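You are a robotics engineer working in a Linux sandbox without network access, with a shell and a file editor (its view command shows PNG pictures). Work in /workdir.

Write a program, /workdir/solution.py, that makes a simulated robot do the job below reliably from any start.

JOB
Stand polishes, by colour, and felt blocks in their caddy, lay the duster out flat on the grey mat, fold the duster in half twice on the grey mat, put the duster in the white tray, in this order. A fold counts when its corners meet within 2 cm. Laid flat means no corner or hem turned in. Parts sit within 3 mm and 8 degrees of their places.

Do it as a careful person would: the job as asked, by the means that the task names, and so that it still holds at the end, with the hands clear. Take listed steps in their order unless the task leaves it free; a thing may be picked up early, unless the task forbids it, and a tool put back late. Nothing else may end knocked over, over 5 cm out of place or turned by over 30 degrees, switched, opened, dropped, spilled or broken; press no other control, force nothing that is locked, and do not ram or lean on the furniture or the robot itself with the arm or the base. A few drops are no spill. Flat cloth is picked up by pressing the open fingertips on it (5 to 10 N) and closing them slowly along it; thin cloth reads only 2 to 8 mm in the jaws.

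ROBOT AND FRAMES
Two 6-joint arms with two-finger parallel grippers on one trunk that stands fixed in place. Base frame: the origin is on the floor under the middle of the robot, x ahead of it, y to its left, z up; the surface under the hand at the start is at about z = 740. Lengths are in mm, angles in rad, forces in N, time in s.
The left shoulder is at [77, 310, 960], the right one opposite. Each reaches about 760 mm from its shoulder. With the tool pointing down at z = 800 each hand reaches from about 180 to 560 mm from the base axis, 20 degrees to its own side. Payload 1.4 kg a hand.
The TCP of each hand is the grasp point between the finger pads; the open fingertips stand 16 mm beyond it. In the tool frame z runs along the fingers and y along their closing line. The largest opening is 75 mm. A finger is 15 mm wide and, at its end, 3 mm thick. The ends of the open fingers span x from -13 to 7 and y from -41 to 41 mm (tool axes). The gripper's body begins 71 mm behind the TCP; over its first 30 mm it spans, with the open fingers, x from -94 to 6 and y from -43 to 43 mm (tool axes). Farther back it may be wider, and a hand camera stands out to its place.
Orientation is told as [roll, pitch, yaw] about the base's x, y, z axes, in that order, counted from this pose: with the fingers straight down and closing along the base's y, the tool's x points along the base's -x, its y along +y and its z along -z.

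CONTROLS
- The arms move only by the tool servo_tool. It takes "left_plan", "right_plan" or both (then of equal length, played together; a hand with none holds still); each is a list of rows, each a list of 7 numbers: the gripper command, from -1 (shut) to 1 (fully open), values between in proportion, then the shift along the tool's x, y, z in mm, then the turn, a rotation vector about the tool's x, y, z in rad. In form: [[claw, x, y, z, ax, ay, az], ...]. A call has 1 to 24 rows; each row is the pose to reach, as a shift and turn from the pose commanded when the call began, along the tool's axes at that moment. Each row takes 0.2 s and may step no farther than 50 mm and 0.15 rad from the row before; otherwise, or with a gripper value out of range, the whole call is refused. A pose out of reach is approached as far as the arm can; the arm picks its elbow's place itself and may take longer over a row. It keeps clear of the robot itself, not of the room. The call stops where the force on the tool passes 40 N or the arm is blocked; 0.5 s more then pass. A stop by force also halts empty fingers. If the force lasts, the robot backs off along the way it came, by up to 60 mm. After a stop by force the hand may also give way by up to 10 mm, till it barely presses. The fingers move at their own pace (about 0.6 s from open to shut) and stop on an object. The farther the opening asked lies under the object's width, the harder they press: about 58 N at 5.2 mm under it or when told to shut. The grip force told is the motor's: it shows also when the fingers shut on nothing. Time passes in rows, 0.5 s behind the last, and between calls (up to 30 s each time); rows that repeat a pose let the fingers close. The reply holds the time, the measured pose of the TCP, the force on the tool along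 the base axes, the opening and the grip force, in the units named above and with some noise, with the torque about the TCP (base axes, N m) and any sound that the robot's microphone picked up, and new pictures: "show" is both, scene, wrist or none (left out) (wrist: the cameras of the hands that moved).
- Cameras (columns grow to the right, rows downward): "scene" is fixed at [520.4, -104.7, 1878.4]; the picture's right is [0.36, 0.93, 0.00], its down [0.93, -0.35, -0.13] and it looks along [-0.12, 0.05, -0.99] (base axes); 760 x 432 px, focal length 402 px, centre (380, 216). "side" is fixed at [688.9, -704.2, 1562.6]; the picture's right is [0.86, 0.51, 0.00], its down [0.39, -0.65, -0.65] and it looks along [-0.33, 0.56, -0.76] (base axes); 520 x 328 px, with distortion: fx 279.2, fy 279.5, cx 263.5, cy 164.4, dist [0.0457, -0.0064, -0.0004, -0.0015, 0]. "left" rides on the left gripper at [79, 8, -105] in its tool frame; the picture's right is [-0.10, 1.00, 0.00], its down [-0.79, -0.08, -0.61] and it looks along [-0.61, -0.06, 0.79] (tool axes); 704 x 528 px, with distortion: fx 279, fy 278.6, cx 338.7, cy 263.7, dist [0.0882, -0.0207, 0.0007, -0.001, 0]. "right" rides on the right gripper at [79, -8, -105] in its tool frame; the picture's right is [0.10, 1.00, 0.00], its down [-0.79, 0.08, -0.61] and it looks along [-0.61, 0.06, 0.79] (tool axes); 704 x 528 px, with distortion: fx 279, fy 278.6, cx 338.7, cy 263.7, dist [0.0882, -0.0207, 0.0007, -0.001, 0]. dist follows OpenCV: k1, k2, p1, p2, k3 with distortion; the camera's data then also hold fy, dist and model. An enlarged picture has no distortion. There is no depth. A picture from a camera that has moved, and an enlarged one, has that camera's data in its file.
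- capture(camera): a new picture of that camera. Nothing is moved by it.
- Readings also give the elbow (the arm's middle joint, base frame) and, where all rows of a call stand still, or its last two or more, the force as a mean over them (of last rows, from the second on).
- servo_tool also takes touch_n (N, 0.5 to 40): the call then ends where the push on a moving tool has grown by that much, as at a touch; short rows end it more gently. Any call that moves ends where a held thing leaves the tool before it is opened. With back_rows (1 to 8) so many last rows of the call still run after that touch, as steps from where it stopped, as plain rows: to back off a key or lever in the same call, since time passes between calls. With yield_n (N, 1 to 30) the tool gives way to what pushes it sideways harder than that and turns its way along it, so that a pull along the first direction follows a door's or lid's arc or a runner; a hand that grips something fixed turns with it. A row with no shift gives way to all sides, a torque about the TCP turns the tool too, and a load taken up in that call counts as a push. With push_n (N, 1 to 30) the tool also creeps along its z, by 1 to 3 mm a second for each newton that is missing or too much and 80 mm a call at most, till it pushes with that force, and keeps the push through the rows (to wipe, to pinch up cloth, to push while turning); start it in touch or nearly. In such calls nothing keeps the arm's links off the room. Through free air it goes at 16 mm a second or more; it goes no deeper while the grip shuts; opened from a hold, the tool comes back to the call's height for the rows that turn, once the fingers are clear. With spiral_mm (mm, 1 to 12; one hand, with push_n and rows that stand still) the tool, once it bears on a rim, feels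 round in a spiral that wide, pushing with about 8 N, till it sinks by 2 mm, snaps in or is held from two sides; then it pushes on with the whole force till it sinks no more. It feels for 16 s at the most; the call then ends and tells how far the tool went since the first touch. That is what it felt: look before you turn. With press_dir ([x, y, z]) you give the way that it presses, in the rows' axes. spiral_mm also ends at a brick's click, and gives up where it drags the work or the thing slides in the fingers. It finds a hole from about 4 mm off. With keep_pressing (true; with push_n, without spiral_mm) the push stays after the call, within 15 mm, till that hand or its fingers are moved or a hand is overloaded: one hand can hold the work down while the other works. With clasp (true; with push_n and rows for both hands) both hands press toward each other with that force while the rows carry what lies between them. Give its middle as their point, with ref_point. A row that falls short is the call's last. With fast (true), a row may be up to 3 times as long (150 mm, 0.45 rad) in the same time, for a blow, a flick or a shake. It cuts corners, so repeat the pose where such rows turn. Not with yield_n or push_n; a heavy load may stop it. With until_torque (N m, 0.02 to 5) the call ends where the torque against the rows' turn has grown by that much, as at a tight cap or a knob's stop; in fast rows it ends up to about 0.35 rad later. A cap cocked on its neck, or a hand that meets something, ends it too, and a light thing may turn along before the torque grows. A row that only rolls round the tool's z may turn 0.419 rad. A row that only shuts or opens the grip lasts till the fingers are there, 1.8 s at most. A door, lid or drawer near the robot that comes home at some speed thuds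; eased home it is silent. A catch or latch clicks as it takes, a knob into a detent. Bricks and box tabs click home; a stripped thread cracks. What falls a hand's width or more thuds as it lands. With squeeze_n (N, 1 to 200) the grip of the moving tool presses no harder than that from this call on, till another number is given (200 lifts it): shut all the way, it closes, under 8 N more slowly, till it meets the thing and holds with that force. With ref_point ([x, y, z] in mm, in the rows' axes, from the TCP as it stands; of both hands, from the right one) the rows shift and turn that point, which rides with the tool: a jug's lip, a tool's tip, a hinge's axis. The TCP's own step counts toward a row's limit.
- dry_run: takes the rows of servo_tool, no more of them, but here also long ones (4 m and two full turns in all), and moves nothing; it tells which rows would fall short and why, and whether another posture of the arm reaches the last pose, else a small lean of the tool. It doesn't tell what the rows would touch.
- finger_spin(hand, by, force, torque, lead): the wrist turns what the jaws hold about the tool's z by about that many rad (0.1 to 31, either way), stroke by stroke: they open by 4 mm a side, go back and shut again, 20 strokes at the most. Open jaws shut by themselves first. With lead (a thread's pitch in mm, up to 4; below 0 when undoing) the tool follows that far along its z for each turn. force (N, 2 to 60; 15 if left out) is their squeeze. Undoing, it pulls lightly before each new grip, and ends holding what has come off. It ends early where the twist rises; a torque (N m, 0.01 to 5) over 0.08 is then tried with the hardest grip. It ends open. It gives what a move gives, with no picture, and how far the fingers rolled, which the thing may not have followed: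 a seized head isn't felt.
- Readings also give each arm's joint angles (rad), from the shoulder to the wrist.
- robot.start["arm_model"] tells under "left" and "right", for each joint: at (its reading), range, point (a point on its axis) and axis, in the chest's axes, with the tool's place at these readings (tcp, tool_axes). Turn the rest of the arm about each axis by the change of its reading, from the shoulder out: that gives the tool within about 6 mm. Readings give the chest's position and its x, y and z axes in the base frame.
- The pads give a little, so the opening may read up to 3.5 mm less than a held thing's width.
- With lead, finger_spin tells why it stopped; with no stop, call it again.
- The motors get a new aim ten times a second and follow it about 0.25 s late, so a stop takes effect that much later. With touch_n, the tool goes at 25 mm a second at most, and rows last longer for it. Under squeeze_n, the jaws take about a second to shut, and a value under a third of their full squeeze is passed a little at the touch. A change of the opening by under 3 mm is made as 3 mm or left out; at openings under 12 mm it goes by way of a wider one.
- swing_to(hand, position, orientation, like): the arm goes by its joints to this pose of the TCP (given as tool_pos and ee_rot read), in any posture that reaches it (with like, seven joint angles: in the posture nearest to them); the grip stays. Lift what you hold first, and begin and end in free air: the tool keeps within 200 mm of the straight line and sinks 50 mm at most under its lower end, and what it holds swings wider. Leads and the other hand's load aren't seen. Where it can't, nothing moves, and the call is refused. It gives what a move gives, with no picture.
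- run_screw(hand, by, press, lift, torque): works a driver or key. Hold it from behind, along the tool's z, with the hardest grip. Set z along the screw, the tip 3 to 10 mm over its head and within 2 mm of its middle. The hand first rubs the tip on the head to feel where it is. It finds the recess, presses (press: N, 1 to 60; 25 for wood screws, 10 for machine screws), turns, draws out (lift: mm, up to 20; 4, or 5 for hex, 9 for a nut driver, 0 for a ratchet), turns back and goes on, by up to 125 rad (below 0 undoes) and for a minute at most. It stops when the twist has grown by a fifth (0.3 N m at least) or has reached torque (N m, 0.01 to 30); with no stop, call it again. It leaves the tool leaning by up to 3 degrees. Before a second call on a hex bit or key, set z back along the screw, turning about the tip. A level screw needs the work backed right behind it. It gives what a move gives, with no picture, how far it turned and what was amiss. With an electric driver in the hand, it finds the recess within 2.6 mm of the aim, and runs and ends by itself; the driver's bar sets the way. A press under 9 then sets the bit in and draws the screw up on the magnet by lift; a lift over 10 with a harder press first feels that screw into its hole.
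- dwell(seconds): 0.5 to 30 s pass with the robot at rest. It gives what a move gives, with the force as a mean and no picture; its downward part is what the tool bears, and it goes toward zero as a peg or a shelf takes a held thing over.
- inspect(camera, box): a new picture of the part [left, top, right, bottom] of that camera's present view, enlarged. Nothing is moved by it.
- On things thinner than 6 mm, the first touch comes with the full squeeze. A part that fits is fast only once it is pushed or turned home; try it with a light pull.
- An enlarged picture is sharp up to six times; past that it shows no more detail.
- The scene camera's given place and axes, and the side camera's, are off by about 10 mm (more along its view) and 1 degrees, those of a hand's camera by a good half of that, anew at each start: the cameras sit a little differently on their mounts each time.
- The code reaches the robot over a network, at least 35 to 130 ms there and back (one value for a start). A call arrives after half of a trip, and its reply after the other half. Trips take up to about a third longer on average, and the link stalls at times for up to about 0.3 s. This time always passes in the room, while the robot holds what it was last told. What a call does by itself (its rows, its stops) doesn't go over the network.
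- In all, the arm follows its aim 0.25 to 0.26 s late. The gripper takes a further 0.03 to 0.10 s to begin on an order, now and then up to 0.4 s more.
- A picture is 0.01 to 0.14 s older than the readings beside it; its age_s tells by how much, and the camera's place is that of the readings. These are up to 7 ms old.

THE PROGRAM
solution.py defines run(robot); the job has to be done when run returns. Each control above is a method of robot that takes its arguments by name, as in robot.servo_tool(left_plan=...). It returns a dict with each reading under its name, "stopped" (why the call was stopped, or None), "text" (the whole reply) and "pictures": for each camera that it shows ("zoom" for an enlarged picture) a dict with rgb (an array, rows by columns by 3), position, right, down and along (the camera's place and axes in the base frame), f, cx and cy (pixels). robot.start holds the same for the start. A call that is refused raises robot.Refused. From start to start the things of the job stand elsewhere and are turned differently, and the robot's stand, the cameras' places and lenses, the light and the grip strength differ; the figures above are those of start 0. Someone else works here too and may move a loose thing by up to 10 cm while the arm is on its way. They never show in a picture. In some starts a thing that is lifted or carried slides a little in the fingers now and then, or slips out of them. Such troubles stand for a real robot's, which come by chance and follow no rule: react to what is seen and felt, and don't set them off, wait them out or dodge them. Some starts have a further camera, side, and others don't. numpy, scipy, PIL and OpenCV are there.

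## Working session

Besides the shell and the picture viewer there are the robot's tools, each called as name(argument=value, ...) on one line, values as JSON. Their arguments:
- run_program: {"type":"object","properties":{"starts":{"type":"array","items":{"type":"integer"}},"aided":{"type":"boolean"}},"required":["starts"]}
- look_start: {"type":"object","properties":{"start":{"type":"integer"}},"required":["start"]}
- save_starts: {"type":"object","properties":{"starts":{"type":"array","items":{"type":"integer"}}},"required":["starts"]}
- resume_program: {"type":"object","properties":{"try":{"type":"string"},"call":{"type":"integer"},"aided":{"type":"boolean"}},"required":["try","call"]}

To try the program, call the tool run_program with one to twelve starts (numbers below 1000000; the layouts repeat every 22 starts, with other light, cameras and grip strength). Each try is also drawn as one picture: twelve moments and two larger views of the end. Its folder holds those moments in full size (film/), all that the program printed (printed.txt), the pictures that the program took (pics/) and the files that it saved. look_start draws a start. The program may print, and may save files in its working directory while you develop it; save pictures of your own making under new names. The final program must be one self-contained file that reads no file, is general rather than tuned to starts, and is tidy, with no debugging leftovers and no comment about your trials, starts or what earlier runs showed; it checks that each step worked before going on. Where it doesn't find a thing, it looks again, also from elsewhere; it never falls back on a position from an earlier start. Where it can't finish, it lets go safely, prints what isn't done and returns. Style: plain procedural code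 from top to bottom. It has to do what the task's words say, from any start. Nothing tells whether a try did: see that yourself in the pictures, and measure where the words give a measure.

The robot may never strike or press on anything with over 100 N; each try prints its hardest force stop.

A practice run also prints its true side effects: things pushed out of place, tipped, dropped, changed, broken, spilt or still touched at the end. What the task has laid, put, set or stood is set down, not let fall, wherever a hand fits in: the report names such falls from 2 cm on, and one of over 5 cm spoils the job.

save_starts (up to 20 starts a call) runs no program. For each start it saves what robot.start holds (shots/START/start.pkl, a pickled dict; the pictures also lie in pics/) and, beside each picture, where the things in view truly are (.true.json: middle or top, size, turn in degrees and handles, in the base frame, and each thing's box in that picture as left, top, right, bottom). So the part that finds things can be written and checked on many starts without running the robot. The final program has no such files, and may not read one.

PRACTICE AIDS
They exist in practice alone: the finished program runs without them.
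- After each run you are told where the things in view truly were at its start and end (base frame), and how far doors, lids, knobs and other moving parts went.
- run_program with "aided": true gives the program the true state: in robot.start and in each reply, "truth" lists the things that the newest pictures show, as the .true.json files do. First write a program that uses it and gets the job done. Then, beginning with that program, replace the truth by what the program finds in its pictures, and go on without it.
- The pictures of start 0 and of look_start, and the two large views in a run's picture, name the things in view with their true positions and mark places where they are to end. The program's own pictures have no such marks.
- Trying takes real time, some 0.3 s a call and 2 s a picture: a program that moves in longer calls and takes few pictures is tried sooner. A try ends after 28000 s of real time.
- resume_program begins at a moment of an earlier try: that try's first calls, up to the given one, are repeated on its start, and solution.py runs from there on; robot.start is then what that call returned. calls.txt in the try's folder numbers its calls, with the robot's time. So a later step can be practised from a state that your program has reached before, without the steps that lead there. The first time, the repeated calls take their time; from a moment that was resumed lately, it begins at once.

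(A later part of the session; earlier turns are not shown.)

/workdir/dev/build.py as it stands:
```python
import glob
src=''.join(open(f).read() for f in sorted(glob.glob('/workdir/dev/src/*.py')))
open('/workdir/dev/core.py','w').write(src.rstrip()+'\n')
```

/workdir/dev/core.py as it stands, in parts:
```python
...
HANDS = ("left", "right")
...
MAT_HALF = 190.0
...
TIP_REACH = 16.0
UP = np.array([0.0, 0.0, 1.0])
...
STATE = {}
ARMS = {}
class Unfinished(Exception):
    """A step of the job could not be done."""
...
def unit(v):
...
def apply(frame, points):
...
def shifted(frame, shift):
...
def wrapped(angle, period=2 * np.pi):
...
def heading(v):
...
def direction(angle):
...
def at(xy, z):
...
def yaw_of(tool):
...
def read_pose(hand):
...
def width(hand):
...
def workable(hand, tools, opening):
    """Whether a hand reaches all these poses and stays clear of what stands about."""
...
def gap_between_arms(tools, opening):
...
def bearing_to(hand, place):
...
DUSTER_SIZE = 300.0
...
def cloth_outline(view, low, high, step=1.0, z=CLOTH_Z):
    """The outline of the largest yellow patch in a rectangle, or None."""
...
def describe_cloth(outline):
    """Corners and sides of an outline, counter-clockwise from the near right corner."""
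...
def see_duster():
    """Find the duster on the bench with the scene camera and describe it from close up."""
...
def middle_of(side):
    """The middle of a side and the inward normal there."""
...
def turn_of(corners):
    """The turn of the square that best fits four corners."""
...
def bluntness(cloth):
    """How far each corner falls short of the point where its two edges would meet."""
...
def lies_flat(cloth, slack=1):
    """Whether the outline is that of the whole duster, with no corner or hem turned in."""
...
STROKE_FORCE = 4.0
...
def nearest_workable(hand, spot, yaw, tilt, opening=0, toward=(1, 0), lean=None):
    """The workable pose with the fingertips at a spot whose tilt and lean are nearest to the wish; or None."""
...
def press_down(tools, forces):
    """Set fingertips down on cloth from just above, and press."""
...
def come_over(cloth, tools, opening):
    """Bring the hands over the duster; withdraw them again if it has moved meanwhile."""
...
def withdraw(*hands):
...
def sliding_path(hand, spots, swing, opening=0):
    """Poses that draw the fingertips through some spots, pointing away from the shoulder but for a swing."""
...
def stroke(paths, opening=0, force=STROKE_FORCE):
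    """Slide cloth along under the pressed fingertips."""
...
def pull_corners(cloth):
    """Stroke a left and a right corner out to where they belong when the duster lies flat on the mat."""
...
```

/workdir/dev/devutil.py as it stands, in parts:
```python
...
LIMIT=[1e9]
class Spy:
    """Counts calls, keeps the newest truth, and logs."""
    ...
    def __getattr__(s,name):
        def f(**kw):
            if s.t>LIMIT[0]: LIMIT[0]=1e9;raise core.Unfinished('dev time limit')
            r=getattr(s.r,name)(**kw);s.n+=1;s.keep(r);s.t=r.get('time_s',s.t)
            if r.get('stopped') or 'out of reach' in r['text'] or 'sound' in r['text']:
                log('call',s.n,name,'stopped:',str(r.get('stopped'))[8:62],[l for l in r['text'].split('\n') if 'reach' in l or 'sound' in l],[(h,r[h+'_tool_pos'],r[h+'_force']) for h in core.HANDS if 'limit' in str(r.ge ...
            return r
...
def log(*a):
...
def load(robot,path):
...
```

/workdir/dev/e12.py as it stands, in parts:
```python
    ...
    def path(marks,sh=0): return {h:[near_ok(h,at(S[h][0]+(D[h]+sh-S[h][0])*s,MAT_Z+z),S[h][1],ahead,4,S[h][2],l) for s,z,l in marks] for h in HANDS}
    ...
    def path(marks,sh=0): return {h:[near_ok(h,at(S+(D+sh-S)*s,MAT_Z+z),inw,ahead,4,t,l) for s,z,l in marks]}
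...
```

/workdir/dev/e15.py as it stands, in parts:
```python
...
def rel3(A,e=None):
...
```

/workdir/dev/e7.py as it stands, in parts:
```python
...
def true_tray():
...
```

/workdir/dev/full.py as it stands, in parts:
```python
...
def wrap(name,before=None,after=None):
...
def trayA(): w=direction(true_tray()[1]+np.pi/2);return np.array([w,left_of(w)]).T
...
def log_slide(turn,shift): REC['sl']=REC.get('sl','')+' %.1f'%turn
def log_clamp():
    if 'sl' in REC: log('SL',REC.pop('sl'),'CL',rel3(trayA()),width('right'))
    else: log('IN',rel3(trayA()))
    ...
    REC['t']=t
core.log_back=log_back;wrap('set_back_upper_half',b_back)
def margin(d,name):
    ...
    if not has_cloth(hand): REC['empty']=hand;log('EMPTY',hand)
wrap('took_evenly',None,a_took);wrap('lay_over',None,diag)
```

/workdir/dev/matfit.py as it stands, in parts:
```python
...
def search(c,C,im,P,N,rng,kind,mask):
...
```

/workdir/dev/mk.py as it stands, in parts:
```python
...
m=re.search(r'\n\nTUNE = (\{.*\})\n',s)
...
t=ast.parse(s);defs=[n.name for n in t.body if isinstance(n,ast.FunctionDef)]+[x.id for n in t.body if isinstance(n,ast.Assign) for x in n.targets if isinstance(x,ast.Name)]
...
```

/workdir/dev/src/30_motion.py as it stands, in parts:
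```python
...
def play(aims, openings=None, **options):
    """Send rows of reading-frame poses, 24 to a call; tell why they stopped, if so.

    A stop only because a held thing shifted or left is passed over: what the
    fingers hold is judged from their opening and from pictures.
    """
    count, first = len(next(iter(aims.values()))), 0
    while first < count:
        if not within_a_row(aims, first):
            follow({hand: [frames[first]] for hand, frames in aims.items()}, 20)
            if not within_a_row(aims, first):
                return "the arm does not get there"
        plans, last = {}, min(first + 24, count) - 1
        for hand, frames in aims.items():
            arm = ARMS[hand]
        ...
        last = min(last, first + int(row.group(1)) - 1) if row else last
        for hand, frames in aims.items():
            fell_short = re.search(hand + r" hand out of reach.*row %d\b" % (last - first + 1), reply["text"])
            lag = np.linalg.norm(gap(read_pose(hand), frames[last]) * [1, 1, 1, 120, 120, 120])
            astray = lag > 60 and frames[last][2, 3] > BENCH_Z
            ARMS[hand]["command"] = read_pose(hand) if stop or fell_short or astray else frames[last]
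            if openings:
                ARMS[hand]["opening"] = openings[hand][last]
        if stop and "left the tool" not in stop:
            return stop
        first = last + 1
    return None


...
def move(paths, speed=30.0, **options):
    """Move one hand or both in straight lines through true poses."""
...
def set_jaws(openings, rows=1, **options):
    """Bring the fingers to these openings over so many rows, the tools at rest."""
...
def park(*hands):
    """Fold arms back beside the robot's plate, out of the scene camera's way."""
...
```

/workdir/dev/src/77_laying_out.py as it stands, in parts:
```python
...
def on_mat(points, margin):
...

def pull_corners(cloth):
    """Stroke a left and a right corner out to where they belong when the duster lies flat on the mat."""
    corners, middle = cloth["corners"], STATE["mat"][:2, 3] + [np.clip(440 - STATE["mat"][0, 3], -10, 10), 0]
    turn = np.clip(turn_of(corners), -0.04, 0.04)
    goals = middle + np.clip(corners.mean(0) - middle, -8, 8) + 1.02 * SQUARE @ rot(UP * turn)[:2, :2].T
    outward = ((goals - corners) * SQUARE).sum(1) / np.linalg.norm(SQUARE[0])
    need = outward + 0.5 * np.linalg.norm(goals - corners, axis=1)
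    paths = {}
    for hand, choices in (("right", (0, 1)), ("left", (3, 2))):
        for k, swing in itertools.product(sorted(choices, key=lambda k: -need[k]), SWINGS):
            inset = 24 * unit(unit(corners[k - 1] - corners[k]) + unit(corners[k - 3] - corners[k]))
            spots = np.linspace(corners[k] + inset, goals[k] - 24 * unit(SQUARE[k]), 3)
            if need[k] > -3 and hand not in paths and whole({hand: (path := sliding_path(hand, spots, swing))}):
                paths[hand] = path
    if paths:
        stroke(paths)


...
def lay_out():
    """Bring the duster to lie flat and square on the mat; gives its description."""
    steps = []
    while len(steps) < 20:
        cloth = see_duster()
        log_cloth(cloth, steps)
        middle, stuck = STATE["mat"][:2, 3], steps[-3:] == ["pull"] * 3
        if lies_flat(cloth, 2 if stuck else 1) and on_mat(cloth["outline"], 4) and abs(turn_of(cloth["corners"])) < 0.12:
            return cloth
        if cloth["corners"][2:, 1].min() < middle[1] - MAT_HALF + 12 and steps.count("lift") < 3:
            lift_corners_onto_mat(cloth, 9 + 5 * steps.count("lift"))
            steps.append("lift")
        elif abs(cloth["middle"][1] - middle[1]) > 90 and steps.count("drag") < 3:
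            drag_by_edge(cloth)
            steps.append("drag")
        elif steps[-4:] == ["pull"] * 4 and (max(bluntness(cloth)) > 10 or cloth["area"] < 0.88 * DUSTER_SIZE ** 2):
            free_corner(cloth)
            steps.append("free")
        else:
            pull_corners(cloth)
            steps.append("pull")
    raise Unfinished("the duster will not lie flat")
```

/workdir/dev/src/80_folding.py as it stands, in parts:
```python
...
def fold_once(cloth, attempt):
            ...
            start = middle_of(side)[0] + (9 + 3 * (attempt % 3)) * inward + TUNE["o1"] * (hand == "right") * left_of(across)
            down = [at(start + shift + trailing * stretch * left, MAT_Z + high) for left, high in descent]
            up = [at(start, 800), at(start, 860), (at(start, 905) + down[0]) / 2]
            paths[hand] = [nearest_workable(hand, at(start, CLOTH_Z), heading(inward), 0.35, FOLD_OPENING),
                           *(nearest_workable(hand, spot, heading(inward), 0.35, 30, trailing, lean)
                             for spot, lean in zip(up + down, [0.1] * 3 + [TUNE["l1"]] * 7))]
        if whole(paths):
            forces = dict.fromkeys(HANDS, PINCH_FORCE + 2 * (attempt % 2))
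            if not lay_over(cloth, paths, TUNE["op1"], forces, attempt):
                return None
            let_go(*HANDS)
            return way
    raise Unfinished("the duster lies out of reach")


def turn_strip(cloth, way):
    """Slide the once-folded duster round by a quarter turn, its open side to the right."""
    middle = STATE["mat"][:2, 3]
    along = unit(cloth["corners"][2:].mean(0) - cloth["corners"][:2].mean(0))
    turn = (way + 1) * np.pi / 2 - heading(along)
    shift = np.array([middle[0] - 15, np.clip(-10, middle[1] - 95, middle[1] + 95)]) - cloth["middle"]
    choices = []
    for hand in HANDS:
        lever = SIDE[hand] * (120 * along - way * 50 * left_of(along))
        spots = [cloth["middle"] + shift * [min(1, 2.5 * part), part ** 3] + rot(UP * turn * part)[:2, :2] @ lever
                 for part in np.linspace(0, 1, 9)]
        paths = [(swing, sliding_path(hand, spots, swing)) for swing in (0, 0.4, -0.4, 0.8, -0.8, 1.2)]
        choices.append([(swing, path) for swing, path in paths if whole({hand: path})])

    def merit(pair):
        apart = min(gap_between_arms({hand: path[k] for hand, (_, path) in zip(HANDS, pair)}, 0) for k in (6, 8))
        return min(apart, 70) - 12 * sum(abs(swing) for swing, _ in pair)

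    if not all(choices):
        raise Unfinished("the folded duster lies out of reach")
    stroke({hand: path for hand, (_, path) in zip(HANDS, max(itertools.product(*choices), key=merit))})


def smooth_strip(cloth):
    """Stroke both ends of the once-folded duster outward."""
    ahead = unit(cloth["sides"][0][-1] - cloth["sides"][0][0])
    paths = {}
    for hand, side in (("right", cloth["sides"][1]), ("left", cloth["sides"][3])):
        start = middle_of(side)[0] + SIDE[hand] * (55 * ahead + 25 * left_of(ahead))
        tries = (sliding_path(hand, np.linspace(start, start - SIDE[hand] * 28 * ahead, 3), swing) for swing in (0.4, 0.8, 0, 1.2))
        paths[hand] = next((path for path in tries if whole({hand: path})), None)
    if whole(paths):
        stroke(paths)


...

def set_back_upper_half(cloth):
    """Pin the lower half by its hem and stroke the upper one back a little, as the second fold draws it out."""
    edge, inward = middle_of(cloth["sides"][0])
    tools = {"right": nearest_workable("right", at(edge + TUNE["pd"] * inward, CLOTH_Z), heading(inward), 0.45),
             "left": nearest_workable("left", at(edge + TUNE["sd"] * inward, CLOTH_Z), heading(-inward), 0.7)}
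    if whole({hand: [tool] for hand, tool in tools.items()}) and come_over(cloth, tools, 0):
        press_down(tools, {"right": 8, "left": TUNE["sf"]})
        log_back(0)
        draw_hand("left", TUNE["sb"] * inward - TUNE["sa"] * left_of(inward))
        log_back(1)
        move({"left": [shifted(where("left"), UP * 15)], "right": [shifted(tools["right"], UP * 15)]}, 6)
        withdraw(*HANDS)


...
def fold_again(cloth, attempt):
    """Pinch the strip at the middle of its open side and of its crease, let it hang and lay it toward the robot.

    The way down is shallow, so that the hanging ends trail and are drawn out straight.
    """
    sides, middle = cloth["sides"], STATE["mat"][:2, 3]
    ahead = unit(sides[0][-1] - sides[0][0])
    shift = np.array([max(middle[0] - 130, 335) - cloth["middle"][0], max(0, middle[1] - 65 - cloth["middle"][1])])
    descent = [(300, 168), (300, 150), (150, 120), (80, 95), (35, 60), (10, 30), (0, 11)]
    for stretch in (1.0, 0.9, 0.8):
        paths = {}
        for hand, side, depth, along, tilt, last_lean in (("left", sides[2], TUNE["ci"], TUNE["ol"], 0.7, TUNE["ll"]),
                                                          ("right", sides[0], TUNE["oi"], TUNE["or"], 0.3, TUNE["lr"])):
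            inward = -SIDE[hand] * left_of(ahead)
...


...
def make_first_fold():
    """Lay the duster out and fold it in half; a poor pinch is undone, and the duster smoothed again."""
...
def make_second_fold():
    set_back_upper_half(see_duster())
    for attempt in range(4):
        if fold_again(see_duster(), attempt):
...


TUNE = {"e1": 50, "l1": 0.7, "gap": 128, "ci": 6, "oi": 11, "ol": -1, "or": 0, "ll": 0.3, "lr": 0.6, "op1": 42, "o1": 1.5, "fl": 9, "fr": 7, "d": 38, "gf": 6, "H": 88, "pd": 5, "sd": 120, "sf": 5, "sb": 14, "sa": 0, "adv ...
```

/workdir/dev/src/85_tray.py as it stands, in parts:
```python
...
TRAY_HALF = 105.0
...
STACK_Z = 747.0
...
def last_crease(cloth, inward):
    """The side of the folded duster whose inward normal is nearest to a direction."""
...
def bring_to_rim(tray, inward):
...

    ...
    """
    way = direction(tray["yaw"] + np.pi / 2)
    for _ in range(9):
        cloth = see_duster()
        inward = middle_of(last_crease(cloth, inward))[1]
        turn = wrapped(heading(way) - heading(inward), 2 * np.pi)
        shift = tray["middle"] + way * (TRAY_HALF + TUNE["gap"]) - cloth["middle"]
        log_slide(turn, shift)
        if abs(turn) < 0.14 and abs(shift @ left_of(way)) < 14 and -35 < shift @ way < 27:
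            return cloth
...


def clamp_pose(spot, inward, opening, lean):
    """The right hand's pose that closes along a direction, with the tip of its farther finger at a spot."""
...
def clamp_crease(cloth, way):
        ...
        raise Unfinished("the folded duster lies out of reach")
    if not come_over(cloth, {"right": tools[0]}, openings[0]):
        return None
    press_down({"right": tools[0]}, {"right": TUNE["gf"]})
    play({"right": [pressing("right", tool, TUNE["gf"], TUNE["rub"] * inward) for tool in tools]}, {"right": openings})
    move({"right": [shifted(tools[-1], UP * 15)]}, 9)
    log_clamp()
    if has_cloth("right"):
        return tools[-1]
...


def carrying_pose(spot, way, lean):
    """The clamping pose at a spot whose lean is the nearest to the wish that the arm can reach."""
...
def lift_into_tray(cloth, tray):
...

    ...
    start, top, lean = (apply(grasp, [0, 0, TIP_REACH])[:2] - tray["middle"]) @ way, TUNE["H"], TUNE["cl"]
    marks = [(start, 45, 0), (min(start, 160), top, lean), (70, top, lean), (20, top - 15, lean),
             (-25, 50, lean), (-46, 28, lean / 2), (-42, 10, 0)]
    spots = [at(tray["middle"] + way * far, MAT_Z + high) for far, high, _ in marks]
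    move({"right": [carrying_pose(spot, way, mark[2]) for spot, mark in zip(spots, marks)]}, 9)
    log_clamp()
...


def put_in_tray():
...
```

View /workdir/out/a.png

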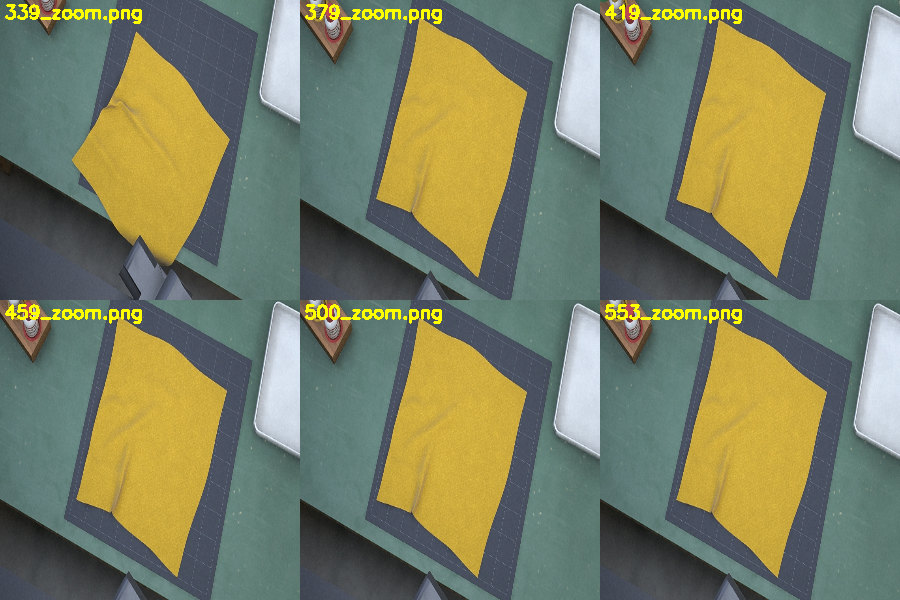

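```bash
cd /workdir/dev; python3 - <<'E'
import sys;sys.path.insert(0,'.')
from full import *
import json,glob
from PIL import Image
load(None,'../runs/130_start231/stocked.pkl');m=STATE['mat'][:2,3];print(m,[ARMS[h]['points'][0] for h in HANDS],len(STATE.get('standing',[])))
f='../runs/130_start231/pics/553_zoom.png';v=dict(json.load(open(f[:-4]+'.json')),rgb=np.array(Image.open(f).convert('RGB')));v['pose']=STATE['scene']['pose']
d=describe_cloth(cloth_outline(v,m-220,m+220));print(d['corners'],bluntness(d),d['area']/9e4,turn_of(d['corners']))
def st(paths,*a):
    for h,p in paths.items(): print(h,[apply(t,[0,0,16]).round() for t in p],yaw_of(p[0]))
core.stroke=st;core.pull_corners(d)
for h,sp in (('left',[(340,125),(320,130)]),('right',[(315,-115),(310,-135)])):
  for s in SWINGS: print(h,s,[t is not None for t in sliding_path(h,np.array(sp,float),s)])
E
grep -c servo ../runs/130_start231/calls.txt; sed -n 490,525p ../runs/130_start231/calls.txt | cut -c1-40 | tr '\n' '|'
```

```text
[444. -26.] [array([ 59.9, 300. , 919.3]), array([  59.9, -300. ,  919.3])] 13
[[ 266. -129.]
 [ 566. -166.]
 [ 586.  134.]
 [ 290.  145.]] [np.float64(0.6800650583102609), np.float64(1.0090803120300065), np.float64(1.344141961730798), np.float64(4.646816836278704)] 0.9446944444444444 -0.07847101393212114
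right [array([ 288., -109.,  746.]), array([ 291., -126.,  746.]), array([ 294., -143.,  746.])] 0.991580983023852
left [array([311., 123., 745.]), array([309., 122., 745.]), array([308., 120., 745.])] -0.6129223582464486
left 0 [True, True]
left 0.3 [True, True]
left -0.3 [True, True]
left 0.6 [True, True]
left -0.6 [True, False]
left 0.9 [True, True]
left 1.2 [True, True]
right 0 [True, True]
right 0.3 [True, True]
right -0.3 [False, False]
right 0.6 [True, True]
right -0.6 [False, False]
right 0.9 [True, True]
right 1.2 [True, True]
423
490 859.5 s servo_tool|491 860.4 s servo_tool|492 861.1 s servo_tool|493 863.0 s servo_tool|494 864.9 s servo_tool|495 866.5 s servo_tool|496 869.2 s servo_tool|497 870.7 s servo_tool|498 874.8 s servo_tool|499 874.8 s capture|500 874.9 s inspect|501 876.2 s servo_tool|502 880.5 s servo_tool|503 881.9 s servo_tool|504 883.3 s servo_tool|505 884.1 s servo_tool|506 886.1 s servo_tool|507 888.0 s servo_tool|508 889.7 s servo_tool|509 892.4 s servo_tool|510 893.8 s servo_tool|511 897.9 s servo_tool|512 897.9 s capture|513 898.0 s inspect|514 899.3 s servo_tool|515 903.4 s servo_tool|516 904.8 s servo_tool|517 906.2 s servo_tool|518 907.0 s servo_tool|519 908.9 s servo_tool|520 910.8 s servo_tool|521 912.4 s servo_tool|522 915.1 s servo_tool|523 916.7 s servo_tool|524 920.7 s servo_tool|525 921.8 s servo_tool|
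```

```bash
cd /workdir/dev; cp -r src src_130; python3 - <<'E'
import re
def sub(f,a,b):
    s=open('src/'+f).read();assert s.count(a)==1,(f,a,s.count(a));open('src/'+f,'w').write(s.replace(a,b))
def cut(f,name,new=''):
    s=open('src/'+f).read();m=re.search(r'def %s\(.*?\n\n\n(?=\S)'%name,s+'\n\nX',re.S);t=(s+'\n\nX');t=t[:m.start()]+(new+'\n\n\n' if new else '')+t[m.end():];open('src/'+f,'w').write(t[:-1].rstrip('\n')+'\n')
F='80_folding.py'
cut(F,'set_back_upper_half');sub(F,"    set_back_upper_half(see_duster())\n","")
sub(F,'TUNE["op1"], forces','42 + 5 * (attempt > 0), forces')
sub(F,'''def turn_strip(cloth, way):
    """Slide the once-folded duster round by a quarter turn, its open side to the right."""
    middle = STATE["mat"][:2, 3]
    along = unit(cloth["corners"][2:].mean(0) - cloth["corners"][:2].mean(0))
    turn = (way + 1) * np.pi / 2 - heading(along)
    shift =''','''def slide_strip(cloth, way, along, turn):
    """Turn the once-folded duster under a fingertip at either end, and bring it to the middle of the mat."""
    middle = STATE["mat"][:2, 3]
    shift =''')
sub(F,'''def smooth_strip(cloth):''','''def turn_strip(cloth, way):
    """Slide the once-folded duster round by a quarter turn, its open side to the right."""
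    along = direction(np.pi / 2)
    for _ in range(4):
        axis = np.linalg.svd(cloth["outline"] - cloth["outline"].mean(0), full_matrices=False)[2][0]
        along = axis * np.sign(axis @ along)
        turn = wrapped((way + 1) * np.pi / 2 - heading(along), 2 * np.pi)
        log_turn(turn, cloth)
        if abs(turn) < 0.25 and on_mat(cloth["outline"], -8):
            return
        slide_strip(cloth, way, along, turn)
        along, cloth = direction(heading(along) + 0.6 * turn), see_duster()
    raise Unfinished("the folded duster could not be turned on the mat")


def smooth_strip(cloth):''')
s=open('src/'+F).read();s=s[:s.index('TUNE = {')]+'TUNE = {"e1": 50, "l1": 0.7, "ci": 6, "oi": 11, "ol": -2.5, "or": 0, "ll": 0.3, "lr": 0.6, "o1": 1.5, "fl": 9, "fr": 7, "d": 38, "gf": 6, "H": 88, "adv": 0, "cl": -0.5, "rub": 0, "pin": 8, "tr": 0.3}\n';open('src/'+F,'w').write(s)
sub(F,'TUNE["or"], 0.3, TUNE["lr"]','TUNE["or"], TUNE["tr"], TUNE["lr"]')
F='77_laying_out.py'
sub(F,'def pull_corners(cloth):','def pull_corners(cloth, force):');sub(F,'        stroke(paths)\n','        stroke(paths, force=force)\n')
sub(F,'''        middle, stuck = STATE["mat"][:2, 3], steps[-3:] == ["pull"] * 3
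        if lies_flat(cloth, 2 if stuck else 1) and on_mat''','''        middle, pulls = STATE["mat"][:2, 3], len(list(itertools.takewhile("pull".__eq__, steps[::-1])))
        slack = 1 + (pulls >= 3) + 2 * (len(steps) >= 14)
        if lies_flat(cloth, slack) and on_mat''')
sub(F,'elif steps[-4:] == ["pull"] * 4 and (','elif pulls >= 4 and (')
sub(F,'            pull_corners(cloth)\n','            pull_corners(cloth, STROKE_FORCE + 2 * np.clip(pulls - 2, 0, 4))\n')
F='30_motion.py'
sub(F,'count, first = len(next(iter(aims.values()))), 0','count, first, stalls = len(next(iter(aims.values()))), 0, 0')
sub(F,'''        if stop and "left the tool" not in stop:
            return stop''','''        stalled = stop and "was blocked;" in stop and not options
        stalls += bool(stalled)
        if stop and "left the tool" not in stop and not (stalled and stalls < 2):
            return stop''')
F='85_tray.py'
sub(F,'''    way = direction(tray["yaw"] + np.pi / 2)
    for _ in range(9):
        cloth = see_duster()
        inward = middle_of(last_crease(cloth, inward))[1]
''','''    way, limits = direction(tray["yaw"] + np.pi / 2), STATE["mat"][:2, 3] + np.array([1, -1]) * (MAT_HALF - 42)
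    goal = tray["middle"] + way * max(TRAY_HALF + 53, (limits[1] - tray["middle"][1]) / way[1])
    goal[0] = min(goal[0], limits[0])
    for _ in range(9):
        cloth = see_duster()
        edge, inward = middle_of(last_crease(cloth, inward))
''')
sub(F,'shift = tray["middle"] + way * (TRAY_HALF + TUNE["gap"]) - cloth["middle"]','shift = goal + way * DUSTER_SIZE / 4 - cloth["middle"]')
sub(F,'and -35 < shift @ way < 27:','and abs(shift @ way) < 35 and on_mat([edge], 24):')
sub(F,'''    if not come_over(cloth, {"right": tools[0]}, openings[0]):
        return None
    press_down({"right": tools[0]}, {"right": TUNE["gf"]})
''','''    firsts, spot = {"right": tools[0]}, at(edge + 122 * inward, STACK_Z)
    for swing in (0.3, 0.6, 0, 0.9):
        pin = nearest_workable("left", spot, bearing_to("left", spot) - swing, 0.6)
        if TUNE["pin"] and pin is not None and gap_between_arms({"left": pin, "right": tools[0]}, openings[0]) > 15:
            firsts["left"] = pin
            break
    if not come_over(cloth, firsts, openings[0]):
        return None
    set_jaws({hand: openings[0] * (hand == "right") for hand in firsts})
    press_down(firsts, {"right": TUNE["gf"], "left": TUNE["pin"]})
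''')
sub(F,'''    move({"right": [shifted(tools[-1], UP * 15)]}, 9)
    log_clamp()
''','''    move({hand: [shifted(tool, UP * 15)] for hand, tool in dict(firsts, right=tools[-1]).items()}, 9)
    if "left" in firsts:
        withdraw("left")
    log_clamp(len(firsts))
''')
sub(F,'''    marks = [(start, 45, 0), (min(start, 160), top, lean),''','''    marks = [(start, 45, 0), (min(start, 160), top, lean),''')
sub(F,'''    move({"right": [carrying_pose(''','''    spots[0][:2] = apply(grasp, [0, 0, TIP_REACH])[:2]
    move({"right": [carrying_pose(''')
s=open('full.py').read()
s=s.replace("core.log_back=log_back;wrap('set_back_upper_half',b_back)","core.log_turn=lambda t,d:log('TURN %.2f'%t,on_mat(d['outline'],-8))")
s=s.replace("def log_clamp():","def log_clamp(n=0):").replace("'CL',rel3(trayA()),width('right'))","'CL',rel3(trayA()),width('right'),'hands',n)").replace(";wrap('lay_over',None,diag)","")
s+='''
def quick(robot,table,limit=900):
    import glob,pickle
    LIMIT[0]=limit;pos=np.array(robot.start['pictures']['scene']['position'])
    for f in sorted(glob.glob('/workdir/runs/1[2-9]*/stocked.pkl'))[::-1]:
        if np.abs(np.array(pickle.load(open(f,'rb'))[0]['scene']['position'])-pos).max()<.01: break
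    else: raise RuntimeError('no calibration')
    n=int(f.split('start')[1].split('/')[0]);load(None,f);STATE.update(robot=Spy(robot),reply=robot.start)
    for h in HANDS: ARMS[h].update(command=read_pose(h),opening=75)
    core.TUNE.update(table.get(n,{}));log('VAR',table.get(n));park(*HANDS)
    try: core.make_first_fold();core.make_second_fold();core.put_in_tray()
    except Unfinished as e: log('STOP',e)
'''
open('full.py','w').write(s)
s=open('devutil.py').read();s=s.replace("str(r.get('stopped'))[8:62],","str(r.get('stopped'))[8:200],[r[h+'_joint angles'] for h in core.HANDS if h in str(r.get('stopped'))],");open('devutil.py','w').write(s)
E
python3 mk.py; ls ../runs/1[2-9]*/stocked.pkl | tr '\n' ' ' | sed 's/..\/runs\///g;s/\/stocked.pkl//g'; cat > t_pin.py <<'E'
import sys;sys.path.insert(0,'.')
from full import *
import glob,pickle
for f in sorted(glob.glob('../runs/1[23]*/tray.pkl')):
    if 'start10' in f: continue
    load(None,f);tr=pickle.load(open(f,'rb'))[3];t=[v for k,v in tr.items() if 'tray' in k][0];m=tr['grey mat']
    STATE['robot']=type('R',(),{'truth':tr})();mid,yaw=true_tray();way=direction(yaw+np.pi/2);lim=STATE['mat'][:2,3]+np.array([1,-1])*148
    g=mid+way*max(158,(lim[1]-mid[1])/way[1]);x0=g[0];g[0]=min(g[0],lim[0]);T=clamp_pose(at(g+38*way,746),way,52,.08);spot=at(g+122*way,747);o=[]
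    for sw in (.3,.6,0,.9):
        p=nearest_workable('left',spot,bearing_to('left',spot)-sw,.6);o.append(None if p is None else round(gap_between_arms({'left':p,'right':T},52)))
    print(f.split('/')[2],I(STATE['mat'][:2,3]),I(g),round(x0-g[0]),round((g-mid)@way),workable('right',[T],52),o)
E
python3 t_pin.py
```

```text
2252 lines; dup set() unused [] undefined set()
125_start220 125_start221 125_start222 125_start223 125_start224 125_start225 125_start226 125_start227 125_start229 125_start230 125_start231 130_start221 130_start227 130_start228 130_start231 130_start232 130_start233 130_start234 130_start235 130_start236 130_start237 130_start238 130_start239 125_start220 [496, -42] [634, -190] 0 222 True [16, 33, 3, 46]
125_start222 [412, 126] [560, -22] 11 171 True [7, 16, 3, 17]
125_start223 [484, 74] [632, -74] 38 206 True [4, 11, 2, 34]
125_start224 [416, 34] [564, -114] 59 202 True [3, 9, 1, 19]
125_start225 [440, 154] [588, 6] 36 178 True [4, 5, 0, 14]
125_start226 [476, 30] [624, -118] 34 182 True [4, 17, 3, 47]
125_start227 [452, 114] [552, -34] 0 221 True [13, 21, 5, 8]
125_start229 [428, 54] [576, -94] 81 171 True [3, 10, 1, 20]
125_start230 [464, 138] [612, -10] 48 218 True [2, 4, 1, 11]
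130_start221 [484, -30] [632, -178] 24 203 True [21, 34, 14, None]
130_start227 [452, 114] [552, -34] 0 218 True [13, 21, 5, 8]
130_start228 [436, 6] [584, -142] 69 206 True [4, 10, 2, 21]
130_start232 [456, 38] [604, -110] 34 203 True [6, 14, 4, 25]
130_start233 [472, 122] [620, -26] 22 184 True [4, 11, 2, 23]
130_start234 [420, 2] [568, -146] 69 173 True [3, 10, 1, 32]
130_start235 [420, 2] [568, -146] 91 186 True [3, 10, 1, 32]
130_start236 [428, 26] [576, -122] 17 166 True [6, 15, 4, 20]
130_start239 [464, 70] [612, -78] 44 198 True [4, 11, 0, 39]
```

```bash
cd /workdir/dev; sed -i 's/for sw in (.3,.6,0,.9):/T2=clamp_pose(at(g+38*way,746),way,6,.4)\n    for sw in (.6,.8,1,1.2):/; s/-sw,.6);o.append(None if p is None else round(gap_between_arms({.left.:p,.right.:T},52)))/-sw,.7);o.append(None if p is None else (round(gap_between_arms({"left":p,"right":T},52)),round(gap_between_arms({"left":p,"right":T2},6))))/' t_pin.py; python3 t_pin.py | cut -c5-12,50-140
```

```text
start22033, 46), (39, 61), (60, 73), None]
start22228, 45), (33, 47), (24, 51), (16, 49)]
start2233, 44), (30, 45), (41, 60), (68, 74)]
start22419, 44), (26, 44), (34, 46), None]
start225, 44), (22, 44), (30, 45), (31, 48)]
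start22623, 44), (35, 51), (62, 73), None]
start2272, 47), (23, 51), (15, 49), (9, 46)]
start2291, 44), (28, 45), (33, 47), None]
start23013, 45), (19, 44), (26, 44), (34, 46)]
start221(34, 55), (54, 72), None, None]
start2272, 47), (23, 51), (15, 49), (9, 46)]
start2281, 44), (29, 45), (32, 47), None]
start23226, 44), (34, 46), (26, 50), None]
start23322, 44), (30, 45), (31, 48), (45, 71)]
start2341, 44), (28, 45), (44, 59), None]
start2351, 44), (28, 45), (33, 47), None]
start23626, 44), (34, 46), (26, 50), (47, 71)]
start2396, 44), (28, 49), (54, 72), None]
```

```bash
cd /workdir/dev; sed -i 's/for swing in (0.3, 0.6, 0, 0.9):/for swing in (0.8, 1.0, 0.6, 1.2):/; s/bearing_to("left", spot) - swing, 0.6)/bearing_to("left", spot) - swing, 0.7)/' src/85_tray.py; python3 mk.py; cat > ../solution.py <<'E'
import sys; sys.path.insert(0,'/workdir/dev')
from full import *
N={'pin':0,'adv':10,'rub':.8}
T={220:{'oi':5},222:{'oi':8},223:dict(N,oi=5),224:{'oi':11},226:{'oi':5},227:dict(N,oi=8),229:{'oi':8},230:{'oi':5},231:{'oi':11},233:dict(N,oi=11),236:{'oi':8},238:{'oi':11}}
@guarded
def run(robot): quick(robot,T)
E
```

```text
2252 lines; dup set() unused [] undefined set()
```

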